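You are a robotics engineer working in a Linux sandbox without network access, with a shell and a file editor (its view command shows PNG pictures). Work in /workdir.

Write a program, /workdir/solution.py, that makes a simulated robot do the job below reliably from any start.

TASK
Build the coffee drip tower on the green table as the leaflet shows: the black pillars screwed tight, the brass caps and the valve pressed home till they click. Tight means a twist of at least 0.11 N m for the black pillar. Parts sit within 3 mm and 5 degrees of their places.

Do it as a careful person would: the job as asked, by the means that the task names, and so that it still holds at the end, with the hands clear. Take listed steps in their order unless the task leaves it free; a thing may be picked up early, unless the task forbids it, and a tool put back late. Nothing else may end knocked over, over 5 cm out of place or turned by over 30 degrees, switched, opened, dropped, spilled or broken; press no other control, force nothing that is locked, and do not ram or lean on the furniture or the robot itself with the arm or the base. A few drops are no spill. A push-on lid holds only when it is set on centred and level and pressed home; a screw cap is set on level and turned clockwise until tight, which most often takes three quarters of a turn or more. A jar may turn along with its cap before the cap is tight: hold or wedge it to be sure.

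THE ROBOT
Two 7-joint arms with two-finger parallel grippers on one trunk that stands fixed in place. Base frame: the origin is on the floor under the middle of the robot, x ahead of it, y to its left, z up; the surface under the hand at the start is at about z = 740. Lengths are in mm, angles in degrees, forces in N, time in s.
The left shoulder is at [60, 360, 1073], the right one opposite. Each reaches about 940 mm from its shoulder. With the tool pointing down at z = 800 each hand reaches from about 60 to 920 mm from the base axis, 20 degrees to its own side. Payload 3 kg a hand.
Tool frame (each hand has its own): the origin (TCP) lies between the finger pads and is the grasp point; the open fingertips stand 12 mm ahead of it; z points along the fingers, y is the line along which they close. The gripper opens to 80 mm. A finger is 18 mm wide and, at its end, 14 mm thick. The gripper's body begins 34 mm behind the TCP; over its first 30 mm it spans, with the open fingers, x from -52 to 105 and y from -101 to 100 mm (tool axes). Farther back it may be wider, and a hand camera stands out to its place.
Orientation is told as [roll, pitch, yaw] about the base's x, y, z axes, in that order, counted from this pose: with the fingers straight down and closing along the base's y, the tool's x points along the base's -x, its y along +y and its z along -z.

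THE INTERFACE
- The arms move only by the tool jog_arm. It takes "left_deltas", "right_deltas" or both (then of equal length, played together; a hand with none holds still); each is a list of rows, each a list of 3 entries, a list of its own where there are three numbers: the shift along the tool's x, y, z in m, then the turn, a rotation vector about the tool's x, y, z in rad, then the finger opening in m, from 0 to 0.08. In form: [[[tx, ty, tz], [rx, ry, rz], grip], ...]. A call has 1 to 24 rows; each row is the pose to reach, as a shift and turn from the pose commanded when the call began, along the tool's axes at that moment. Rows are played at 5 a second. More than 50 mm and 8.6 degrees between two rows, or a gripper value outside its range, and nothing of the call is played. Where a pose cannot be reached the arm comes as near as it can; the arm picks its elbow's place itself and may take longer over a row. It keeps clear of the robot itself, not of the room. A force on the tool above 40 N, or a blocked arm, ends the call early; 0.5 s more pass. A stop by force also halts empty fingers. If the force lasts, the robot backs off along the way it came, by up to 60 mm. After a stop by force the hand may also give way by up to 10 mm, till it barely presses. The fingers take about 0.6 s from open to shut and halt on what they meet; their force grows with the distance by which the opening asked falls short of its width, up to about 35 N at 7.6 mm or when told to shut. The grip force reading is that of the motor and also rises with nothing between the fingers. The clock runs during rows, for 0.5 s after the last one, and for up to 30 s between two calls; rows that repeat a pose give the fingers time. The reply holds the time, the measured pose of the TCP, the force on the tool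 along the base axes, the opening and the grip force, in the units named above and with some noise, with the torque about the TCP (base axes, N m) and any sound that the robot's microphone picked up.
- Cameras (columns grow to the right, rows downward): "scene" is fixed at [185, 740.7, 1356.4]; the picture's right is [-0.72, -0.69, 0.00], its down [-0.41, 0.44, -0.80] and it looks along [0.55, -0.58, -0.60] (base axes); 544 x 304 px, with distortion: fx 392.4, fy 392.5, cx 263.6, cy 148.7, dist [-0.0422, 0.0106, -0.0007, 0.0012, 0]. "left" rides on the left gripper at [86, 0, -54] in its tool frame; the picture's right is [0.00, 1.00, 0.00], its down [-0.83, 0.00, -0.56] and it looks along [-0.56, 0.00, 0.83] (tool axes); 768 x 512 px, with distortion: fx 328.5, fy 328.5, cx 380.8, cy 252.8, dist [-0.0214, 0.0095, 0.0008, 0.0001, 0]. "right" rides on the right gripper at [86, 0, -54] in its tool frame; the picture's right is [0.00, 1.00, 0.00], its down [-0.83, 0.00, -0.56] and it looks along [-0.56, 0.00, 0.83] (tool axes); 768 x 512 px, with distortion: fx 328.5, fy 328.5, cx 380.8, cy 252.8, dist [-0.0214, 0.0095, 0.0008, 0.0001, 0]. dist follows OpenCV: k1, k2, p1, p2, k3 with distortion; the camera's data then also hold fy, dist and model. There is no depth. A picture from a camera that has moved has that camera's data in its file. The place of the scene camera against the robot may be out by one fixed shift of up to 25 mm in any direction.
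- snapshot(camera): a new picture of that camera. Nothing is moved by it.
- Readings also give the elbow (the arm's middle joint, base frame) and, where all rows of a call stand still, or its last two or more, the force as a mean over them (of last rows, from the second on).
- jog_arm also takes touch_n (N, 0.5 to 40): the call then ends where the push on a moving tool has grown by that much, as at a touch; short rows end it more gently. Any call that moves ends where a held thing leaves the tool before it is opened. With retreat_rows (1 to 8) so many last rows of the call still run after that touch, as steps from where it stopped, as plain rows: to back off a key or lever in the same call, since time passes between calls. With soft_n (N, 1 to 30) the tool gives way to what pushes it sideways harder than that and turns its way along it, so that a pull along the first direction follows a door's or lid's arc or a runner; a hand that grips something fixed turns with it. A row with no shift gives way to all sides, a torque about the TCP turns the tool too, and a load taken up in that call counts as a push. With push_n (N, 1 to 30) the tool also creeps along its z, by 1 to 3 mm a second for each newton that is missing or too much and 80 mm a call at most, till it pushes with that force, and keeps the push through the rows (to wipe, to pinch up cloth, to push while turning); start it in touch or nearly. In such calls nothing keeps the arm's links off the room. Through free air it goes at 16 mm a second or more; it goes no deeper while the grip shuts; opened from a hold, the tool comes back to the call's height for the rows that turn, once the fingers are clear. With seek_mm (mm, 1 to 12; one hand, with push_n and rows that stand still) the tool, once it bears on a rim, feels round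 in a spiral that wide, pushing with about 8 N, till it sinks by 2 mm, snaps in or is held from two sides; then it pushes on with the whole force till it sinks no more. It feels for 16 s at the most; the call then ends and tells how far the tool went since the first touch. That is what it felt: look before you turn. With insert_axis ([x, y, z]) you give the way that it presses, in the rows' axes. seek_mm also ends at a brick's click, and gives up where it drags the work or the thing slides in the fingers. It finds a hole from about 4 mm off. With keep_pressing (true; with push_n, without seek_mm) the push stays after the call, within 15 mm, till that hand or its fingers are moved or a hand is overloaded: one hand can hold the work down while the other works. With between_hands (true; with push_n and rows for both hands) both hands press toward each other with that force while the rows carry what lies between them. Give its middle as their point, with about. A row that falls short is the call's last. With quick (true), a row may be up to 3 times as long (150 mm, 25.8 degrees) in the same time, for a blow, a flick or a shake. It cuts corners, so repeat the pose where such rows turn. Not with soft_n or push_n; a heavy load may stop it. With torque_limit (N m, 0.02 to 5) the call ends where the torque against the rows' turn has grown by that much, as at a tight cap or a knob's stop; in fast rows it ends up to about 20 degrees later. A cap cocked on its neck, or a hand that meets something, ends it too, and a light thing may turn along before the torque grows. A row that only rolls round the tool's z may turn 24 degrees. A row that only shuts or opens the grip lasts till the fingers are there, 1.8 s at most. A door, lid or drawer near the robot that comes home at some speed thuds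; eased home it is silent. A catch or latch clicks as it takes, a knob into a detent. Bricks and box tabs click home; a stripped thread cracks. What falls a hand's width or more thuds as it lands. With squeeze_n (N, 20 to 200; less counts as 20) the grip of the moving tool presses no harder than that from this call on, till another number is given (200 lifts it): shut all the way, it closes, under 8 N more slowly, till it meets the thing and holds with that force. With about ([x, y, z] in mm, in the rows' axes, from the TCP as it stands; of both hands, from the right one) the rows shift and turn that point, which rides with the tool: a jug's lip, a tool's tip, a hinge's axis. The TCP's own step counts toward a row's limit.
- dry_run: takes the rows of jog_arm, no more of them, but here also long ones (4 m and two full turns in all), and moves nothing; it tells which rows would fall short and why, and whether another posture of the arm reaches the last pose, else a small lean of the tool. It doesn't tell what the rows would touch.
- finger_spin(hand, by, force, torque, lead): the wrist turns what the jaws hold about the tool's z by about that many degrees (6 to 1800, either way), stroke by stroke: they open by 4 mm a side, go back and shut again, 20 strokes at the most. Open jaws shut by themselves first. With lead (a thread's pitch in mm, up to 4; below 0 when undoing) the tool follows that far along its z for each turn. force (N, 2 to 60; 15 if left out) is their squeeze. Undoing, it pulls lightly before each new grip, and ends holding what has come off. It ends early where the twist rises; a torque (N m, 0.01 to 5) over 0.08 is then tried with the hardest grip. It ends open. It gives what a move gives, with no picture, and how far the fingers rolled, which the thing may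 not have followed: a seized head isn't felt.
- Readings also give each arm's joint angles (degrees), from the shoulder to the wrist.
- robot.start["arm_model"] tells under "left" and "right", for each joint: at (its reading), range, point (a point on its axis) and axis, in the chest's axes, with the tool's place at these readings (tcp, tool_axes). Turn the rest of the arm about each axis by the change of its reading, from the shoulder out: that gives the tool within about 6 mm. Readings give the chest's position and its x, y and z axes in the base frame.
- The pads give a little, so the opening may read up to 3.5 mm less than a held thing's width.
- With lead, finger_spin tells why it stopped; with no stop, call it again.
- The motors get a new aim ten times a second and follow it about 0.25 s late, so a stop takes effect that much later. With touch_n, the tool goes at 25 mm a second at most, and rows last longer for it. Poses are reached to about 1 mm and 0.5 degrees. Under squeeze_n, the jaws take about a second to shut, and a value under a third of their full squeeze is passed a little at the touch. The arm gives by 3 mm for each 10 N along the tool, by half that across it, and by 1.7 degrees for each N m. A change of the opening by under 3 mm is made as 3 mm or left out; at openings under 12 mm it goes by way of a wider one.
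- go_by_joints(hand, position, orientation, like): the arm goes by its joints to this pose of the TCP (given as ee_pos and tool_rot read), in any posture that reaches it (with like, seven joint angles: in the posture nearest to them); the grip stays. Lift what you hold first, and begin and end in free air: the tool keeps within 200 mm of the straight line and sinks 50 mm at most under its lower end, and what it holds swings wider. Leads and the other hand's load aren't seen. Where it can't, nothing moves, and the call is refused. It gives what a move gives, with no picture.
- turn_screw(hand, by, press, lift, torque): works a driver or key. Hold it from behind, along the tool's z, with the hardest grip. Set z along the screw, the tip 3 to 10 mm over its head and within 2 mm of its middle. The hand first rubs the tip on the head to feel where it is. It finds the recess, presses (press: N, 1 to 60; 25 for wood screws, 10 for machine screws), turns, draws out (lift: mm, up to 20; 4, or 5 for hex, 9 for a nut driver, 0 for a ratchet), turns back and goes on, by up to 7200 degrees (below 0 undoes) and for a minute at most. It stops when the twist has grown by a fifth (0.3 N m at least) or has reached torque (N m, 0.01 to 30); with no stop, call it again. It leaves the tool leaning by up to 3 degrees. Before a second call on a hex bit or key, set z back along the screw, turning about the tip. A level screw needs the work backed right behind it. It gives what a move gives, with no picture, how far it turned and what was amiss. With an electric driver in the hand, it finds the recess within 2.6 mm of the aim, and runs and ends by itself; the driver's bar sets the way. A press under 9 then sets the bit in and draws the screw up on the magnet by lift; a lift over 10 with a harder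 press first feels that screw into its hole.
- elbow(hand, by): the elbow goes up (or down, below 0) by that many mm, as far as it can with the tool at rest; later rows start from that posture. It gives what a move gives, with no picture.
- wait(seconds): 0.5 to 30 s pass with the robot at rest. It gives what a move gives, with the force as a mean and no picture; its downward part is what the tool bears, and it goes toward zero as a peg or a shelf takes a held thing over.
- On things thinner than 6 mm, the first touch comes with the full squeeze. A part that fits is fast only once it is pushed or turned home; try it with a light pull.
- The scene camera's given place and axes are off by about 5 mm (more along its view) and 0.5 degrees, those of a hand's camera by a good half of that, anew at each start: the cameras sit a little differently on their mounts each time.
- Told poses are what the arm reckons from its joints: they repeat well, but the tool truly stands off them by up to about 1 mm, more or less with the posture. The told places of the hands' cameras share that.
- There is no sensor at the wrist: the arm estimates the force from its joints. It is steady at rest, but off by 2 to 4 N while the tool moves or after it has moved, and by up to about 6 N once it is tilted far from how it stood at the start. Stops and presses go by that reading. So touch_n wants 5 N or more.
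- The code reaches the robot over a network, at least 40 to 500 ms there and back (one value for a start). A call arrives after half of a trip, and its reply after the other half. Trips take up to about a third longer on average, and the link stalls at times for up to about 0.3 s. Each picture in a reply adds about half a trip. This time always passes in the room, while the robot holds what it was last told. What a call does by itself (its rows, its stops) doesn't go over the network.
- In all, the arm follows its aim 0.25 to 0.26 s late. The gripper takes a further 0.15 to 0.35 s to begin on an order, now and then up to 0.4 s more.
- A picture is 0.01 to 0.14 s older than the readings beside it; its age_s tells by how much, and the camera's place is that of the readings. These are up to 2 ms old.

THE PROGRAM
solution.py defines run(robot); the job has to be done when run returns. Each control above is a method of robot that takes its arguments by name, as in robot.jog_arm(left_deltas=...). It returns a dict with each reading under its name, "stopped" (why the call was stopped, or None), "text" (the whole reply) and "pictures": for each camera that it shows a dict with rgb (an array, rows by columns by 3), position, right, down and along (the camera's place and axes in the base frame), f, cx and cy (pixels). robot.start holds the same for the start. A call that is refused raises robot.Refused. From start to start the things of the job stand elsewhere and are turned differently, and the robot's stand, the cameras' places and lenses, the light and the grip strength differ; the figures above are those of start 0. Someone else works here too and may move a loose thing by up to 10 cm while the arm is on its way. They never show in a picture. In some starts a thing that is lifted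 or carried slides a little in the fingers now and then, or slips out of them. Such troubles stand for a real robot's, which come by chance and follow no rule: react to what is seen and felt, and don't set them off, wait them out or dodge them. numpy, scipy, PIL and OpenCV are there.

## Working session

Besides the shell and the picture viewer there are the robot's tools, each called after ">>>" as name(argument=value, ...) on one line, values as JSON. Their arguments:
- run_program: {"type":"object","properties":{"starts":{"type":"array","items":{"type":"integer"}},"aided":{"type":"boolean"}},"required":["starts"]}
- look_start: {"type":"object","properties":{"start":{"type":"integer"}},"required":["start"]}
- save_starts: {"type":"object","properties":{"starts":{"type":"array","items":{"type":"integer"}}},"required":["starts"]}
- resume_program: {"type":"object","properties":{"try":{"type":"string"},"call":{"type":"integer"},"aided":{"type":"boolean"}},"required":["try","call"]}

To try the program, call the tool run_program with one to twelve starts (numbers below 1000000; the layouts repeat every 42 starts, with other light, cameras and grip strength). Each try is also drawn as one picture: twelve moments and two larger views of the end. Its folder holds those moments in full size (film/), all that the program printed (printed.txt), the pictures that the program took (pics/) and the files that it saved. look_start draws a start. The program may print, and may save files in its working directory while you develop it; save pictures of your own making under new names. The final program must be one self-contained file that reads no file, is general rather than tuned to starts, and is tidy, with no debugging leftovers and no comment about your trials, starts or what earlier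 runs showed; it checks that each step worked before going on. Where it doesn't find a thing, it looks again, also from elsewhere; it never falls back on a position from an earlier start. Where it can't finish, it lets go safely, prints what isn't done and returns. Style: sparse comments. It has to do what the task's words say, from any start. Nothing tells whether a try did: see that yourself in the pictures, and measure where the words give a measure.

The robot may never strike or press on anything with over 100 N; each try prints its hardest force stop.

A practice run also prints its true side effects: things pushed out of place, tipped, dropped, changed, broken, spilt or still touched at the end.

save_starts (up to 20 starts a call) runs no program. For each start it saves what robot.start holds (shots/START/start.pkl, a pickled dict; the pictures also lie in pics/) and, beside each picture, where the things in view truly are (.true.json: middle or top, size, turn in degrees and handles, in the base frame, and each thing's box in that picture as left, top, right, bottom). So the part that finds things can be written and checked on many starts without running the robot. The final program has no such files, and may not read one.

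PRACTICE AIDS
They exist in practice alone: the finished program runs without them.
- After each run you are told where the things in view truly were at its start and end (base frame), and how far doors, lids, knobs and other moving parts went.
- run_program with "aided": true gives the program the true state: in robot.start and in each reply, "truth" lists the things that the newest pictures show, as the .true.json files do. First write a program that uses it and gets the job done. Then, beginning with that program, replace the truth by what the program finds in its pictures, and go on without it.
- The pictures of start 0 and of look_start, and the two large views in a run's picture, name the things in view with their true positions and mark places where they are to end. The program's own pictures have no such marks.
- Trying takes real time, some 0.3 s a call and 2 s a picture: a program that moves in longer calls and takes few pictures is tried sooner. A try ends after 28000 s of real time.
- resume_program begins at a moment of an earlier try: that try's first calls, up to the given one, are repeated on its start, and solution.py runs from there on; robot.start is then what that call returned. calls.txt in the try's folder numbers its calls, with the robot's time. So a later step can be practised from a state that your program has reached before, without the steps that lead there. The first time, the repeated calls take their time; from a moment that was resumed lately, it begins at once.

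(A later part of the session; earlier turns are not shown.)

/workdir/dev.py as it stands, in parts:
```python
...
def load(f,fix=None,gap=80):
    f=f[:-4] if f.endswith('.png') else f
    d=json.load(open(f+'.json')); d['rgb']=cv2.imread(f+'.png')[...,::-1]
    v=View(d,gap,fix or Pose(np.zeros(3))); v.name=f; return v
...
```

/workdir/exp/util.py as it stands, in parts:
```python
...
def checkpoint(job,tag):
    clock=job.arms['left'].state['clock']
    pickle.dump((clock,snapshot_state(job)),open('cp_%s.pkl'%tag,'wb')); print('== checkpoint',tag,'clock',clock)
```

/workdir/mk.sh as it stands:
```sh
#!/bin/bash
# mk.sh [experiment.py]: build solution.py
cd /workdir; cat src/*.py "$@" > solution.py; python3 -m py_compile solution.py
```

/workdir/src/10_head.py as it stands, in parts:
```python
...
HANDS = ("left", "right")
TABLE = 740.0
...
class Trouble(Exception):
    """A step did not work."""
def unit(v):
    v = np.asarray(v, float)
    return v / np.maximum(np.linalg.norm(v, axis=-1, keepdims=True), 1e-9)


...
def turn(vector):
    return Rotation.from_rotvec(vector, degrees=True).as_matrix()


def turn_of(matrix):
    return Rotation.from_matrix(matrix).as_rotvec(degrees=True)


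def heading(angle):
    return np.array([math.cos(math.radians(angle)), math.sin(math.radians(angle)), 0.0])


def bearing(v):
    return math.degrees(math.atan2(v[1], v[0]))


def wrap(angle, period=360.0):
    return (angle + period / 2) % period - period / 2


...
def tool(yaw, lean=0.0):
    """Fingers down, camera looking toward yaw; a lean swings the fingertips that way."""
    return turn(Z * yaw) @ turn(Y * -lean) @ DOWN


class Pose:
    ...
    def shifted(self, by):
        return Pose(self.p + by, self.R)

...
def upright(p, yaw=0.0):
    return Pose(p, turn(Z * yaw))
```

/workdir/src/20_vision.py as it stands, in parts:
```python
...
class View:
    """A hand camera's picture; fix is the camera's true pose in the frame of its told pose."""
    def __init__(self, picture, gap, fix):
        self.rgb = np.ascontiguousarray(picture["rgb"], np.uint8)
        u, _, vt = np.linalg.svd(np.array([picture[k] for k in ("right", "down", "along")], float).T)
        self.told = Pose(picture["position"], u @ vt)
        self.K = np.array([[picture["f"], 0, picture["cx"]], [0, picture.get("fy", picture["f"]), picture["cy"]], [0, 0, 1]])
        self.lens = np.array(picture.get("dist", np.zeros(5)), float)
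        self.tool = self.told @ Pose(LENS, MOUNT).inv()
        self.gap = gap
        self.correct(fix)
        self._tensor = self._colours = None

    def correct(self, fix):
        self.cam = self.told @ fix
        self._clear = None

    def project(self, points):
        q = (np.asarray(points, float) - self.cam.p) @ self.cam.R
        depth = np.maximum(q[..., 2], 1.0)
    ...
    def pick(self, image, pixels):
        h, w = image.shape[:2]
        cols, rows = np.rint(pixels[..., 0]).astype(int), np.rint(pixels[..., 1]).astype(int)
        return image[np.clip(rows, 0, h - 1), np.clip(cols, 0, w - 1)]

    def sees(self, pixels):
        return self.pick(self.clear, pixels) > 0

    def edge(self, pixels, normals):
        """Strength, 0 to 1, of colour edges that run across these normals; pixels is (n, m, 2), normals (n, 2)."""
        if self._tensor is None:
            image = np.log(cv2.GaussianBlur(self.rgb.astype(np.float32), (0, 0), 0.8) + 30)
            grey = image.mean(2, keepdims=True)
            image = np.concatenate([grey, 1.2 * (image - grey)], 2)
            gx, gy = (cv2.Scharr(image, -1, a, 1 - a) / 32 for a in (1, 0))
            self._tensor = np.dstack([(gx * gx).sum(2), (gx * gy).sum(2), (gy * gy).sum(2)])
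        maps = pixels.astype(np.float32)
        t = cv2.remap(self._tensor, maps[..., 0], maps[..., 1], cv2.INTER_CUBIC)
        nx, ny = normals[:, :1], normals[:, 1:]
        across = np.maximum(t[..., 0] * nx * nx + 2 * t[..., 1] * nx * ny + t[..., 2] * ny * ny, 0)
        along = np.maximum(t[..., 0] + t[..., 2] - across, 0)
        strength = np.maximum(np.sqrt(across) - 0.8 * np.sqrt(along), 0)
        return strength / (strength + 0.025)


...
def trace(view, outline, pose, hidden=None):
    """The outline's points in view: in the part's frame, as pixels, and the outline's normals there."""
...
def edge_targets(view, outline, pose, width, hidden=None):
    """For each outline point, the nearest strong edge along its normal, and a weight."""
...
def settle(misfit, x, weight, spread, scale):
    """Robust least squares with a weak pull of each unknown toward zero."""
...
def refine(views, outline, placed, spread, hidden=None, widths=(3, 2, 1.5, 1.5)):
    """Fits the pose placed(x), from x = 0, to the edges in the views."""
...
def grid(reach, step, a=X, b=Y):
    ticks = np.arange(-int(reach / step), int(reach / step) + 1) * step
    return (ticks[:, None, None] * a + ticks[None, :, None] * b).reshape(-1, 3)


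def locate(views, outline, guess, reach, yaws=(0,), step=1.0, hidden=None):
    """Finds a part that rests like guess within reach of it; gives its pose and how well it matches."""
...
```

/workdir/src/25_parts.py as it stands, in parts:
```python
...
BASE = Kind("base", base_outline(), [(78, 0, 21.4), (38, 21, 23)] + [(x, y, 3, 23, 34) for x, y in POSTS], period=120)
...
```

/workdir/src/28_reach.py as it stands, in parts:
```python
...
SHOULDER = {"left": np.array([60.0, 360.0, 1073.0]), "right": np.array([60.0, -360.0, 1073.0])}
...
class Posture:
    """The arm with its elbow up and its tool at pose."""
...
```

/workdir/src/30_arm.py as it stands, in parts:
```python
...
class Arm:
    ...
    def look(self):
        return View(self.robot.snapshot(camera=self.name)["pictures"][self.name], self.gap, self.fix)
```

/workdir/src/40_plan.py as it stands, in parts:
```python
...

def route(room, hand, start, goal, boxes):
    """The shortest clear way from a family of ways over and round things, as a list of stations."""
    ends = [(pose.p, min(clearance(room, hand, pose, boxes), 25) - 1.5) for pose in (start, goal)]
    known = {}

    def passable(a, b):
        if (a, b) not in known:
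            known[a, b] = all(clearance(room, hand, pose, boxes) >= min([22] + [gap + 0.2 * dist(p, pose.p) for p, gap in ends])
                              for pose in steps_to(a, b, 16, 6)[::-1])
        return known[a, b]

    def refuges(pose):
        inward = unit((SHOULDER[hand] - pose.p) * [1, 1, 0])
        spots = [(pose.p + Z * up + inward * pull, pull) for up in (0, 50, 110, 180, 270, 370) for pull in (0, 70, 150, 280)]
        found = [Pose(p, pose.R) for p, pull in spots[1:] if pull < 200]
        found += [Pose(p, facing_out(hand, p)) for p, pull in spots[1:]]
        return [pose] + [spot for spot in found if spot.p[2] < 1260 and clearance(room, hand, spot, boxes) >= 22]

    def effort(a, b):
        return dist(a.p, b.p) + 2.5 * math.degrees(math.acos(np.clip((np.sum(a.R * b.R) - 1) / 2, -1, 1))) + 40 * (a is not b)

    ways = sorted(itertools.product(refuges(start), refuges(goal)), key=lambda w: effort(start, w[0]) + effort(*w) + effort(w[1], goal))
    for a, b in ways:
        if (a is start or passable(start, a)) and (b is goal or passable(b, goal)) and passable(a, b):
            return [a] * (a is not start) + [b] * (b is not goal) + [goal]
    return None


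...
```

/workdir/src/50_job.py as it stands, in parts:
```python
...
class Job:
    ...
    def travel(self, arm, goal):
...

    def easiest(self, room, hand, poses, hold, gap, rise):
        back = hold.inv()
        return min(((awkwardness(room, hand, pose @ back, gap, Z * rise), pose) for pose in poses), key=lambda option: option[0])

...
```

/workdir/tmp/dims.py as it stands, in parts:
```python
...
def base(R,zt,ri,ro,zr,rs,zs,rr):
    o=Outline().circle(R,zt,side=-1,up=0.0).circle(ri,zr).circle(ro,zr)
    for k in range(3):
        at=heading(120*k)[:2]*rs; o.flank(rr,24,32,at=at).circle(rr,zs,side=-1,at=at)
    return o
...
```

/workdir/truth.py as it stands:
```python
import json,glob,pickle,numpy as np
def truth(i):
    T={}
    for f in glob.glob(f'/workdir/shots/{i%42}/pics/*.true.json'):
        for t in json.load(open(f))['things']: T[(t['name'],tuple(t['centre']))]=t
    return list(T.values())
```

View /workdir/tmp/m.png

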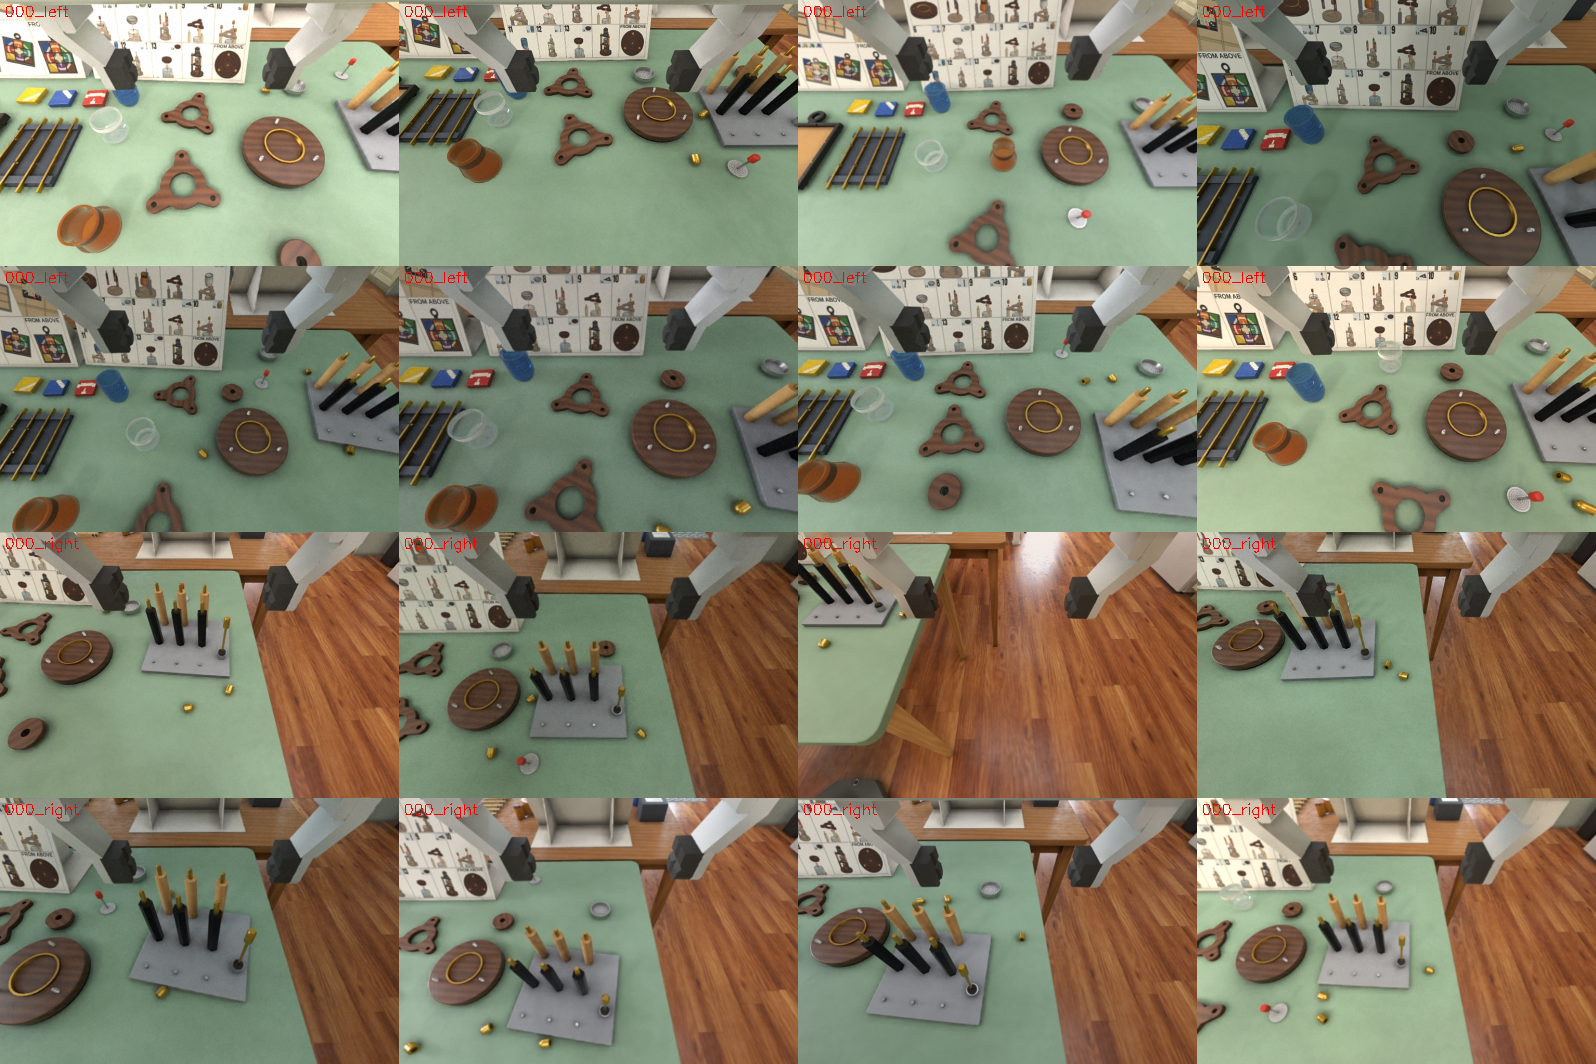

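```bash
cd /workdir && cat > src/27_finding.py <<'E'
# ---------------------------------------------------------------- finding things on the table

def scan(views, outline, rest, spots, hidden=None):
    """How well a part, resting like rest does at the origin, matches at each spot; and how many views show it."""
    total, count = np.zeros(len(spots)), np.zeros(len(spots))
    tiles = np.unique(np.floor(spots[:, :2] / 64), axis=0, return_inverse=True)[1].ravel()
    for tile in range(tiles.max() + 1 if len(spots) else 0):
        members = np.flatnonzero(tiles == tile)
        middle = spots[members].mean(0)
        pose = rest.shifted(middle)
        for view in views:
            points, _, normals = trace(view, outline, pose, hidden)
            if len(points) > 12:
                every = np.linspace(0, len(points) - 1, min(len(points), 44)).astype(int)
                pixels = view.project(pose(points[every])[:, None] + (spots[members] - middle))
                seen = view.sees(pixels)
                total[members] += (view.edge(pixels, normals[every]) * seen).mean(0)
                count[members] += seen.mean(0)
    return total / np.maximum(count, 1), count


def peaks(spots, scores, apart, most):
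    found, scores = [], scores.copy()
    while len(found) < most and len(scores) and scores.max() > 0:
        found.append(spots[scores.argmax()])
        scores[np.linalg.norm(spots - found[-1], axis=1) < apart] = 0
    return found


def table_grid(middle, reach, step):
    return grid(reach, step) + [middle[0], middle[1], TABLE]


def find_base(views, middle, reach):
    spots = table_grid(middle, reach, 4)
    spots = spots[share_of(views, spots + Z * 23, "wood") > 0.5]
    scores, _ = scan(views, BASE.outline, upright(np.zeros(3)), spots)
    found = [locate(views, BASE.outline, upright(p), 6, np.arange(-60, 60, 3), 1.5) for p in peaks(spots, scores, 30, 3)]
    return max(found, key=lambda item: item[1], default=(None, 0.0))


def calibrate(views, base):
    """Fits the camera's place on its hand, and the base's pose, to views of the base from several sides."""
    def fitted_alone(view):
        pose, _ = locate([view], BASE.outline, base, 12, (-3, 0, 3), 1.5)
        return refine([view], BASE.outline, lambda x: Pose(pose.p + x[:3], turn(Z * x[3]) @ pose.R), (5, 5, 5, 2), widths=(5, 4, 3, 2))

    def misfit(y):
        fix, pose = unpacked(y)
        for view in views:
            view.correct(fix)
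        return np.concatenate([np.sum(v.project(pose(p)) * n, 1) - goal for v, (p, n, goal, _) in zip(views, data)])

    def unpacked(y):
        return Pose(y[:3], turn(y[3:6])), upright(base.p + [y[6], y[7], 0], base.yaw + y[8])

    x, poses = np.zeros(9), [fitted_alone(view) for view in views]
    for width, scale in ((2, 3), (2.5, 1), (1.5, 0.5), (1.5, 0.4)):
        data = [edge_targets(view, BASE.outline, pose, width) for view, pose in zip(views, poses)]
        x = settle(misfit, x, np.concatenate([d[3] for d in data]), (5, 5, 5, 0.4, 0.4, 0.4, 10, 10, 5), scale)
        misfit(x)
        for view in views:
            view.forget_fingers()
        poses = [unpacked(x)[1]] * len(views)
    return unpacked(x)


E
python3 - <<'E'
s=open('/workdir/src/20_vision.py').read()
s=s.replace('''        self.correct(fix)
        self._tensor = self._colours = None

    def correct(self, fix):
        self.cam = self.told @ fix
        self._clear = None
''','''        self.correct(fix)
        self._clear = self._tensor = self._colours = None

    def correct(self, fix):
        self.cam = self.told @ fix

    def forget_fingers(self):
        self._clear = None
''')
open('/workdir/src/20_vision.py','w').write(s)
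E
cat > tmp/col.py <<'E'
exec(open('/workdir/dev.py').read())
from truth import truth
import collections
B=np.load('tmp/bases.npy')
PTS={'beech pillar':[(0,0,-10),(0,0,20)],'black pillar':[(0,0,-10),(0,0,20)],'amber carafe':[(0,0,0),(0,0,-15)],'grounds glass':[(0,0,0),(0,0,20)],'blue drip tank':[(0,0,0),(0,0,-15)],'stem filter':[(0,0,21)],'drip spreader':[(10,0,0),(-10,0,0)],'tank cover':[(0,17,8),(0,-17,8)],'brass cap':[(0,0,0)]}
D=collections.defaultdict(list); T=[]
for i in range(42):
  for h in HANDS:
    v=load(f'shots/{i}/pics/000_{h}.png'); im=np.log(cv2.blur(v.rgb,(3,3)).astype(np.float32)+8)
    g=(im[...,1]>im[...,0]+0.04)&(im[...,1]>im[...,2]+0.02)&(v.clear>0)
    if g.sum()<20000: continue
    ref=np.median(im[g],0); T.append([ref[0]-ref[1],ref[2]-ref[1],np.exp(ref[1])])
    f=lambda c:[c[0]-c[1]-ref[0]+ref[1],c[2]-c[1]-ref[2]+ref[1],c.mean()-ref.mean()]
    for c in im[g][::3000]: D['table'].append(f(c))
    things=[(t['name'],np.array(t['centre'])+o) for t in json.load(open(f'shots/{i}/pics/000_{h}.true.json'))['things'] for o in PTS.get(t['name'],[])]+[('base',np.array([*B[i][:2],763])+o) for o in ((0,0,0),(0,55,0))]
    for n,p in things:
        px=v.project(p[None])
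        if v.sees(px)[0]: D[n].append(f(v.pick(im,px)[0]))
T=np.array(T); print('table ref',T.min(0),np.median(T,0),T.max(0))
for k,v in D.items():
    v=np.array(v); print('%-15s %4d'%(k,len(v)),*[np.percentile(v[:,j],[5,25,50,75,95]) for j in range(3)])
E
PYTHONPATH=. python3 tmp/col.py
```

```text
Traceback (most recent call last):
  File "/workdir/tmp/col.py", line 1, in <module>
    exec(open('/workdir/dev.py').read())
    ~~~~^^^^^^^^^^^^^^^^^^^^^^^^^^^^^^^^
  File "<string>", line 2, in <module>
  File "<string>", line 6, in <module>
ModuleNotFoundError: No module named 'cv2'
```

```bash
cd /workdir && sed -i '1a sys.path.append("/workdir")' dev.py && python3 tmp/col.py
```

```text
table ref [ -0.21  -0.24 124.  ] [ -0.16  -0.18 162.  ] [ -0.07  -0.12 219.  ]
table           4389 [-0.02 -0.01  0.    0.01  0.05] [-0.02 -0.01  0.    0.01  0.03] [-0.29 -0.06 -0.    0.04  0.12]
beech pillar     389 [0.38 0.41 0.43 0.45 0.47] [-0.37 -0.32 -0.3  -0.28 -0.25] [-0.61 -0.48 -0.39 -0.23  0.01]
amber carafe      54 [0.46 0.55 0.58 0.67 0.74] [-0.6  -0.5  -0.42 -0.31 -0.14] [-1.08 -0.85 -0.65 -0.47 -0.31]
grounds glass     78 [0.04 0.06 0.08 0.09 0.15] [0.04 0.06 0.08 0.09 0.11] [-0.03  0.04  0.1   0.17  0.24]
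blue drip tank    70 [-0.28 -0.26 -0.25 -0.23 -0.17] [0.46 0.5  0.52 0.54 0.58] [-0.62 -0.57 -0.52 -0.49 -0.36]
stem filter       49 [0.64 1.05 1.12 1.16 1.22] [-0.16 -0.09 -0.03  0.    0.03] [-0.83 -0.64 -0.47 -0.37 -0.2 ]
drip spreader    130 [0.14 0.16 0.16 0.18 0.34] [-0.18  0.15  0.16  0.17  0.18] [-0.29  0.02  0.07  0.1   0.16]
tank cover       145 [0.4  0.45 0.47 0.49 0.5 ] [-0.13 -0.07 -0.05 -0.03  0.03] [-0.67 -0.62 -0.58 -0.52 -0.44]
black pillar     358 [0.06 0.11 0.14 0.17 0.23] [0.06 0.13 0.16 0.19 0.23] [-2.03 -1.88 -1.76 -1.54 -1.18]
brass cap        115 [0.27 0.35 0.38 0.4  0.43] [-0.81 -0.7  -0.63 -0.55 -0.34] [-0.68 -0.32 -0.14 -0.01  0.13]
base             153 [0.35 0.39 0.43 0.45 0.47] [-0.05 -0.02  0.01  0.04  0.08] [-0.67 -0.62 -0.57 -0.5  -0.33]
```

```bash
cd /workdir && python3 - <<'E'
s=open('/workdir/src/20_vision.py').read()
s=s.replace('''    def edge(self, pixels''','''    def colour(self, pixels):
        """Logarithms of red over green, blue over green and brightness, each as against the table's."""
        if self._colours is None:
            r, g, b = cv2.split(np.log(cv2.GaussianBlur(self.rgb.astype(np.float32), (0, 0), 0.9) + 8))
            image = np.dstack([r - g, b - g, (r + g + b) / 3])
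            green = image[(r - g < -0.04) & (b - g < -0.03) & (self.clear > 0)]
            self._colours = image - (np.median(green, 0) if len(green) > 3000 else (-0.16, -0.18, 5.0))
        return self.pick(self._colours, pixels)

    def edge(self, pixels''')
open('/workdir/src/20_vision.py','w').write(s)
s=open('/workdir/src/27_finding.py').read()
s=s.replace('''def scan(views''','''COLOURS = {
    "table": ((-0.06, -0.05, -0.75), (0.06, 0.05, 0.35)),
    "wood": ((0.28, -0.18, -1.4), (0.62, 0.16, -0.1)),
    "beech": ((0.3, -0.45, -1.0), (0.56, -0.15, 0.3)),
    "black": ((-0.1, -0.1, -4.0), (0.35, 0.35, -0.95)),
    "amber": ((0.4, -0.9, -1.5), (1.0, -0.05, -0.1)),
    "blue": ((-0.6, 0.28, -1.2), (-0.08, 0.9, 0.0)),
    "red": ((0.6, -0.3, -1.4), (2.0, 0.3, 0.1)),
    "steel": ((0.07, 0.07, -0.9), (0.27, 0.27, 0.6)),
    "glass": ((0.025, 0.025, -0.3), (0.22, 0.22, 0.6)),
    "brass": ((0.17, -1.5, -1.3), (0.52, -0.3, 0.6)),
}


def votes(views, points, colour):
    """In how many views each point has that colour, and how many show it."""
    low, high = COLOURS[colour]
    yes, shown = np.zeros(points.shape[:-1]), np.zeros(points.shape[:-1])
    for view in views:
        pixels = view.project(points)
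        seen, found = view.sees(pixels), view.colour(pixels)
        yes += seen & (found > low).all(-1) & (found < high).all(-1)
        shown += seen
    return yes, shown


def share_of(views, points, colour):
    yes, shown = votes(views, points, colour)
    return yes / np.maximum(shown, 1)


def scan(views''',1)
open('/workdir/src/27_finding.py','w').write(s)
E
cat > tmp/t3.py <<'E'
exec(open('/workdir/dev.py').read())
B=np.load('tmp/bases.npy')
for i in range(0,42):
    vs=[load(f'shots/{i}/pics/000_{h}.png') for h in HANDS]
    t=time.time(); p,s=find_base(vs,[650,50],420)
    print(i,np.round(p.p[:2]-B[i][:2]) if p else None,round(wrap(p.yaw-B[i][2],120)) if p else 0,'%.2f %.1fs'%(s,time.time()-t),end=' | ')
print()
for h in HANDS:
    fs=sorted(glob.glob(f'runs/006_start0/pics/*_{h}.png')); vs=[load(f) for f in fs]
    base=upright([682,107,740],1)
    vs=[v for v in vs if v.sees(v.project(base([[0,0,23]])))[0]]
    print([(v.name[-9:-5],np.round(v.tool.p-base.p).astype(int).tolist(),round(bearing(v.tool.R[:,1])-90)) for v in vs])
    t=time.time(); fix,b=calibrate(vs,base); print(h,fix.p,turn_of(fix.R),b.p,b.yaw,time.time()-t); c=np.load(f'tmp/cal0_{h}.npy'); print('  sift',c[:3],np.degrees(c[3:]))
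E
python3 tmp/t3.py
```

```text
0 [-0. -0.] 0 0.67 0.6s | 1 [-3. -3.] 0 0.74 0.8s | 2 [ 0. -0.] 0 0.78 0.7s | 3 [-8.  0.] 0 0.68 0.6s | 4 [-0. -0.] 0 0.60 0.7s | 5 [-0. -0.] 0 0.79 0.7s | 6 [0. 0.] 0 0.85 0.5s | 7 [-0.  0.] 0 0.71 0.7s | 8 [-0. -0.] 0 0.70 0.7s | 9 [ 0. -0.] 0 0.67 0.6s | 10 [-0.  0.] 0 0.75 0.7s | 11 [-2. -3.] 0 0.73 0.7s | 12 [-1. -0.] 0 0.85 0.8s | 13 [-3. -9.] 0 0.66 0.8s | 14 [-8.  2.] 0 0.65 0.6s | 15 [-0. -0.] 0 0.71 0.6s | 16 [-0.  0.] 0 0.76 0.6s | 17 [-119.  -10.] -16 0.84 0.6s | 18 [-0.  0.] 0 0.85 0.8s | 19 [-1. -5.] 0 0.79 0.6s | 20 [ 0. -0.] 0 0.76 0.6s | 21 [1. 0.] -1 0.81 0.7s | 22 [-0.  0.] 0 0.89 0.5s | 23 [-0.  0.] 0 0.86 0.6s | 24 [ 0. -0.] 0 0.79 0.6s | 25 [-0. -1.] 0 0.82 0.6s | 26 [-4. -2.] 0 0.73 0.6s | 27 [ 0. -0.] 0 0.85 0.6s | 28 [-0.  0.] 0 0.73 0.6s | 29 [ 0. -0.] 0 0.76 0.6s | 30 [ 1. -1.] 0 0.84 0.6s | 31 [-1. -1.] 0 0.80 0.7s | 32 [-0.  0.] 0 0.85 0.8s | 33 [0. 0.] 0 0.83 0.7s | 34 [ 0. -0.] 0 0.74 0.5s | 35 [-0.  0.] 0 0.78 0.6s | 36 [ 0. -0.] 0 0.65 0.5s | 37 [-0. -0.] 0 0.73 0.6s | 38 [-0. -0.] 0 0.69 0.5s | 39 [ 0. -0.] 0 0.80 0.6s | 40 [-0.  0.] 0 0.77 0.5s | 41 [ 0. -0.] 0 0.83 0.6s | 
[('/000', [-179, 181, 322], 0), ('/007', [-81, 7, 186], 0), ('/010', [-64, -34, 187], 45), ('/014', [-22, -52, 187], 90), ('/017', [-123, -93, 180], 45), ('/021', [-204, 8, 182], 0), ('/024', [-63, 50, 186], -45), ('/028', [-21, 67, 186], -90), ('/031', [-22, 8, 198], -45), ('/035', [-8, 8, 196], 0), ('/043', [-63, 412, 168], -60), ('/050', [-88, 273, 168], 0), ('/054', [-70, 304, 168], -60), ('/057', [-173, 273, 161], 0), ('/071', [78, 70, 158], 0), ('/075', [96, 103, 158], -60), ('/078', [-7, 71, 152], 0), ('/082', [-184, 11, 138], 0), ('/089', [-269, 10, 131], 0), ('/096', [-207, 200, 139], -60)]
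left [-0.01  1.38  0.65] [ 0.02  0.22 -0.03] [679.75 109.93 740.  ] 0.02977894430159944 2.1445655822753906
  sift [0.26 1.21 0.94] [-0.07  0.13 -0.05]
[('000_', [-100, -289, 272], 0), ('106_', [-99, 7, 212], 0), ('110_', [-76, -47, 210], 45), ('113_', [-22, -69, 211], 90), ('117_', [-266, 8, 218], 0), ('120_', [-77, 61, 211], -45), ('124_', [-36, 79, 211], -80), ('127_', [-28, 48, 205], -48), ('131_', [-97, -176, 207], 0), ('134_', [-79, -209, 209], 60), ('138_', [-78, -145, 208], -60), ('141_', [-239, -175, 192], 0), ('145_', [-159, -273, 208], 0), ('148_', [-141, -305, 208], 60), ('155_', [-302, -273, 192], 0), ('171_', [42, -208, 178], 0), ('179_', [-182, -309, 361], 90), ('181_', [-182, -308, 361], 90), ('184_', [-182, -308, 361], 90)]
right [ 0.36  2.13 -4.66] [-0.27  0.11  0.02] [679.49 109.09 740.  ] 0.02696720750455739 1.9118096828460693
  sift [ 0.16  2.16 -4.49] [-0.22  0.12 -0.03]
```

```bash
cd /workdir && python3 - <<'E'
s=open('/workdir/src/40_plan.py').read()
s=s.replace('''def route(''','''def within_reach(hand, pose):
    """The pose, drawn level toward the middle of the arm's range as far as need be."""
    for _ in range(40):
        posture = Posture(hand, pose)
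        if posture.feasible and posture.strain < 3:
            break
        pose = pose.shifted(unit((SHOULDER[hand] + X * 450 - pose.p) * [1, 1, 0]) * 15)
    return pose


def route(''')
open('/workdir/src/40_plan.py','w').write(s)
s=open('/workdir/src/50_job.py').read()
s=s.replace('''    def easiest(self''','''    def look_from(self, arm, pose):
        self.travel(arm, within_reach(arm.name, pose))
        return arm.look()

    def first_looks(self, pictures):
        views = [View(pictures[hand], arm.gap, arm.fix) for hand, arm in self.arms.items()]
        self.base, score = find_base(views, (650, 50), 450)
        views = []
        for arm, (x, y) in itertools.product(self.arms.values(), ((450, 200), (600, 0))):
            arm.opening = 80
            if score < 0.55:
                views.append(self.look_from(arm, Pose([x, y if arm.name == "left" else -y, 1080], tool(0, -10))))
                self.base, score = find_base(views, (650, 50), 450)
        if score < 0.4:
            raise Trouble("the base was not found")

    def look_round(self, arm):
        """Views of the arm's half of the table; also calibrates its camera on the base."""
        side, centre = 1 if arm.name == "left" else -1, self.base.p * [1, 1, 0]
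        wide = [self.look_from(arm, Pose(centre + [x, side * y, 1030], tool(0, lean)))
                for x, y, lean in ((-150, 300, -18), (30, 290, -8), (40, 70, -12), (-150, 70, -18))]
        yaws = [bearing(centre - SHOULDER[arm.name]) + side * a for a in (75, 0, -85)]
        close = [self.look_from(arm, Pose(centre - heading(yaw) * 35 + Z * 915, tool(yaw))) for yaw in yaws]
        arm.fix, self.base = calibrate(close + wide[2:], self.base)
        for view in wide:
            view.correct(arm.fix)
        return wide + close

    def easiest(self''')
open('/workdir/src/50_job.py','w').write(s)
E
cat > exp/e6.py <<'E'
def run(robot):
    job=Job(robot); job.first_looks(robot.start['pictures'])
    for a in job.arms.values():
        job.look_round(a); print(a.name,a.fix.p,turn_of(a.fix.R),job.base.p[:2])
    checkpoint(job,'00')
E
./mk.sh exp/util.py exp/hooks.py exp/e6.py
```

```text
(no output)
```

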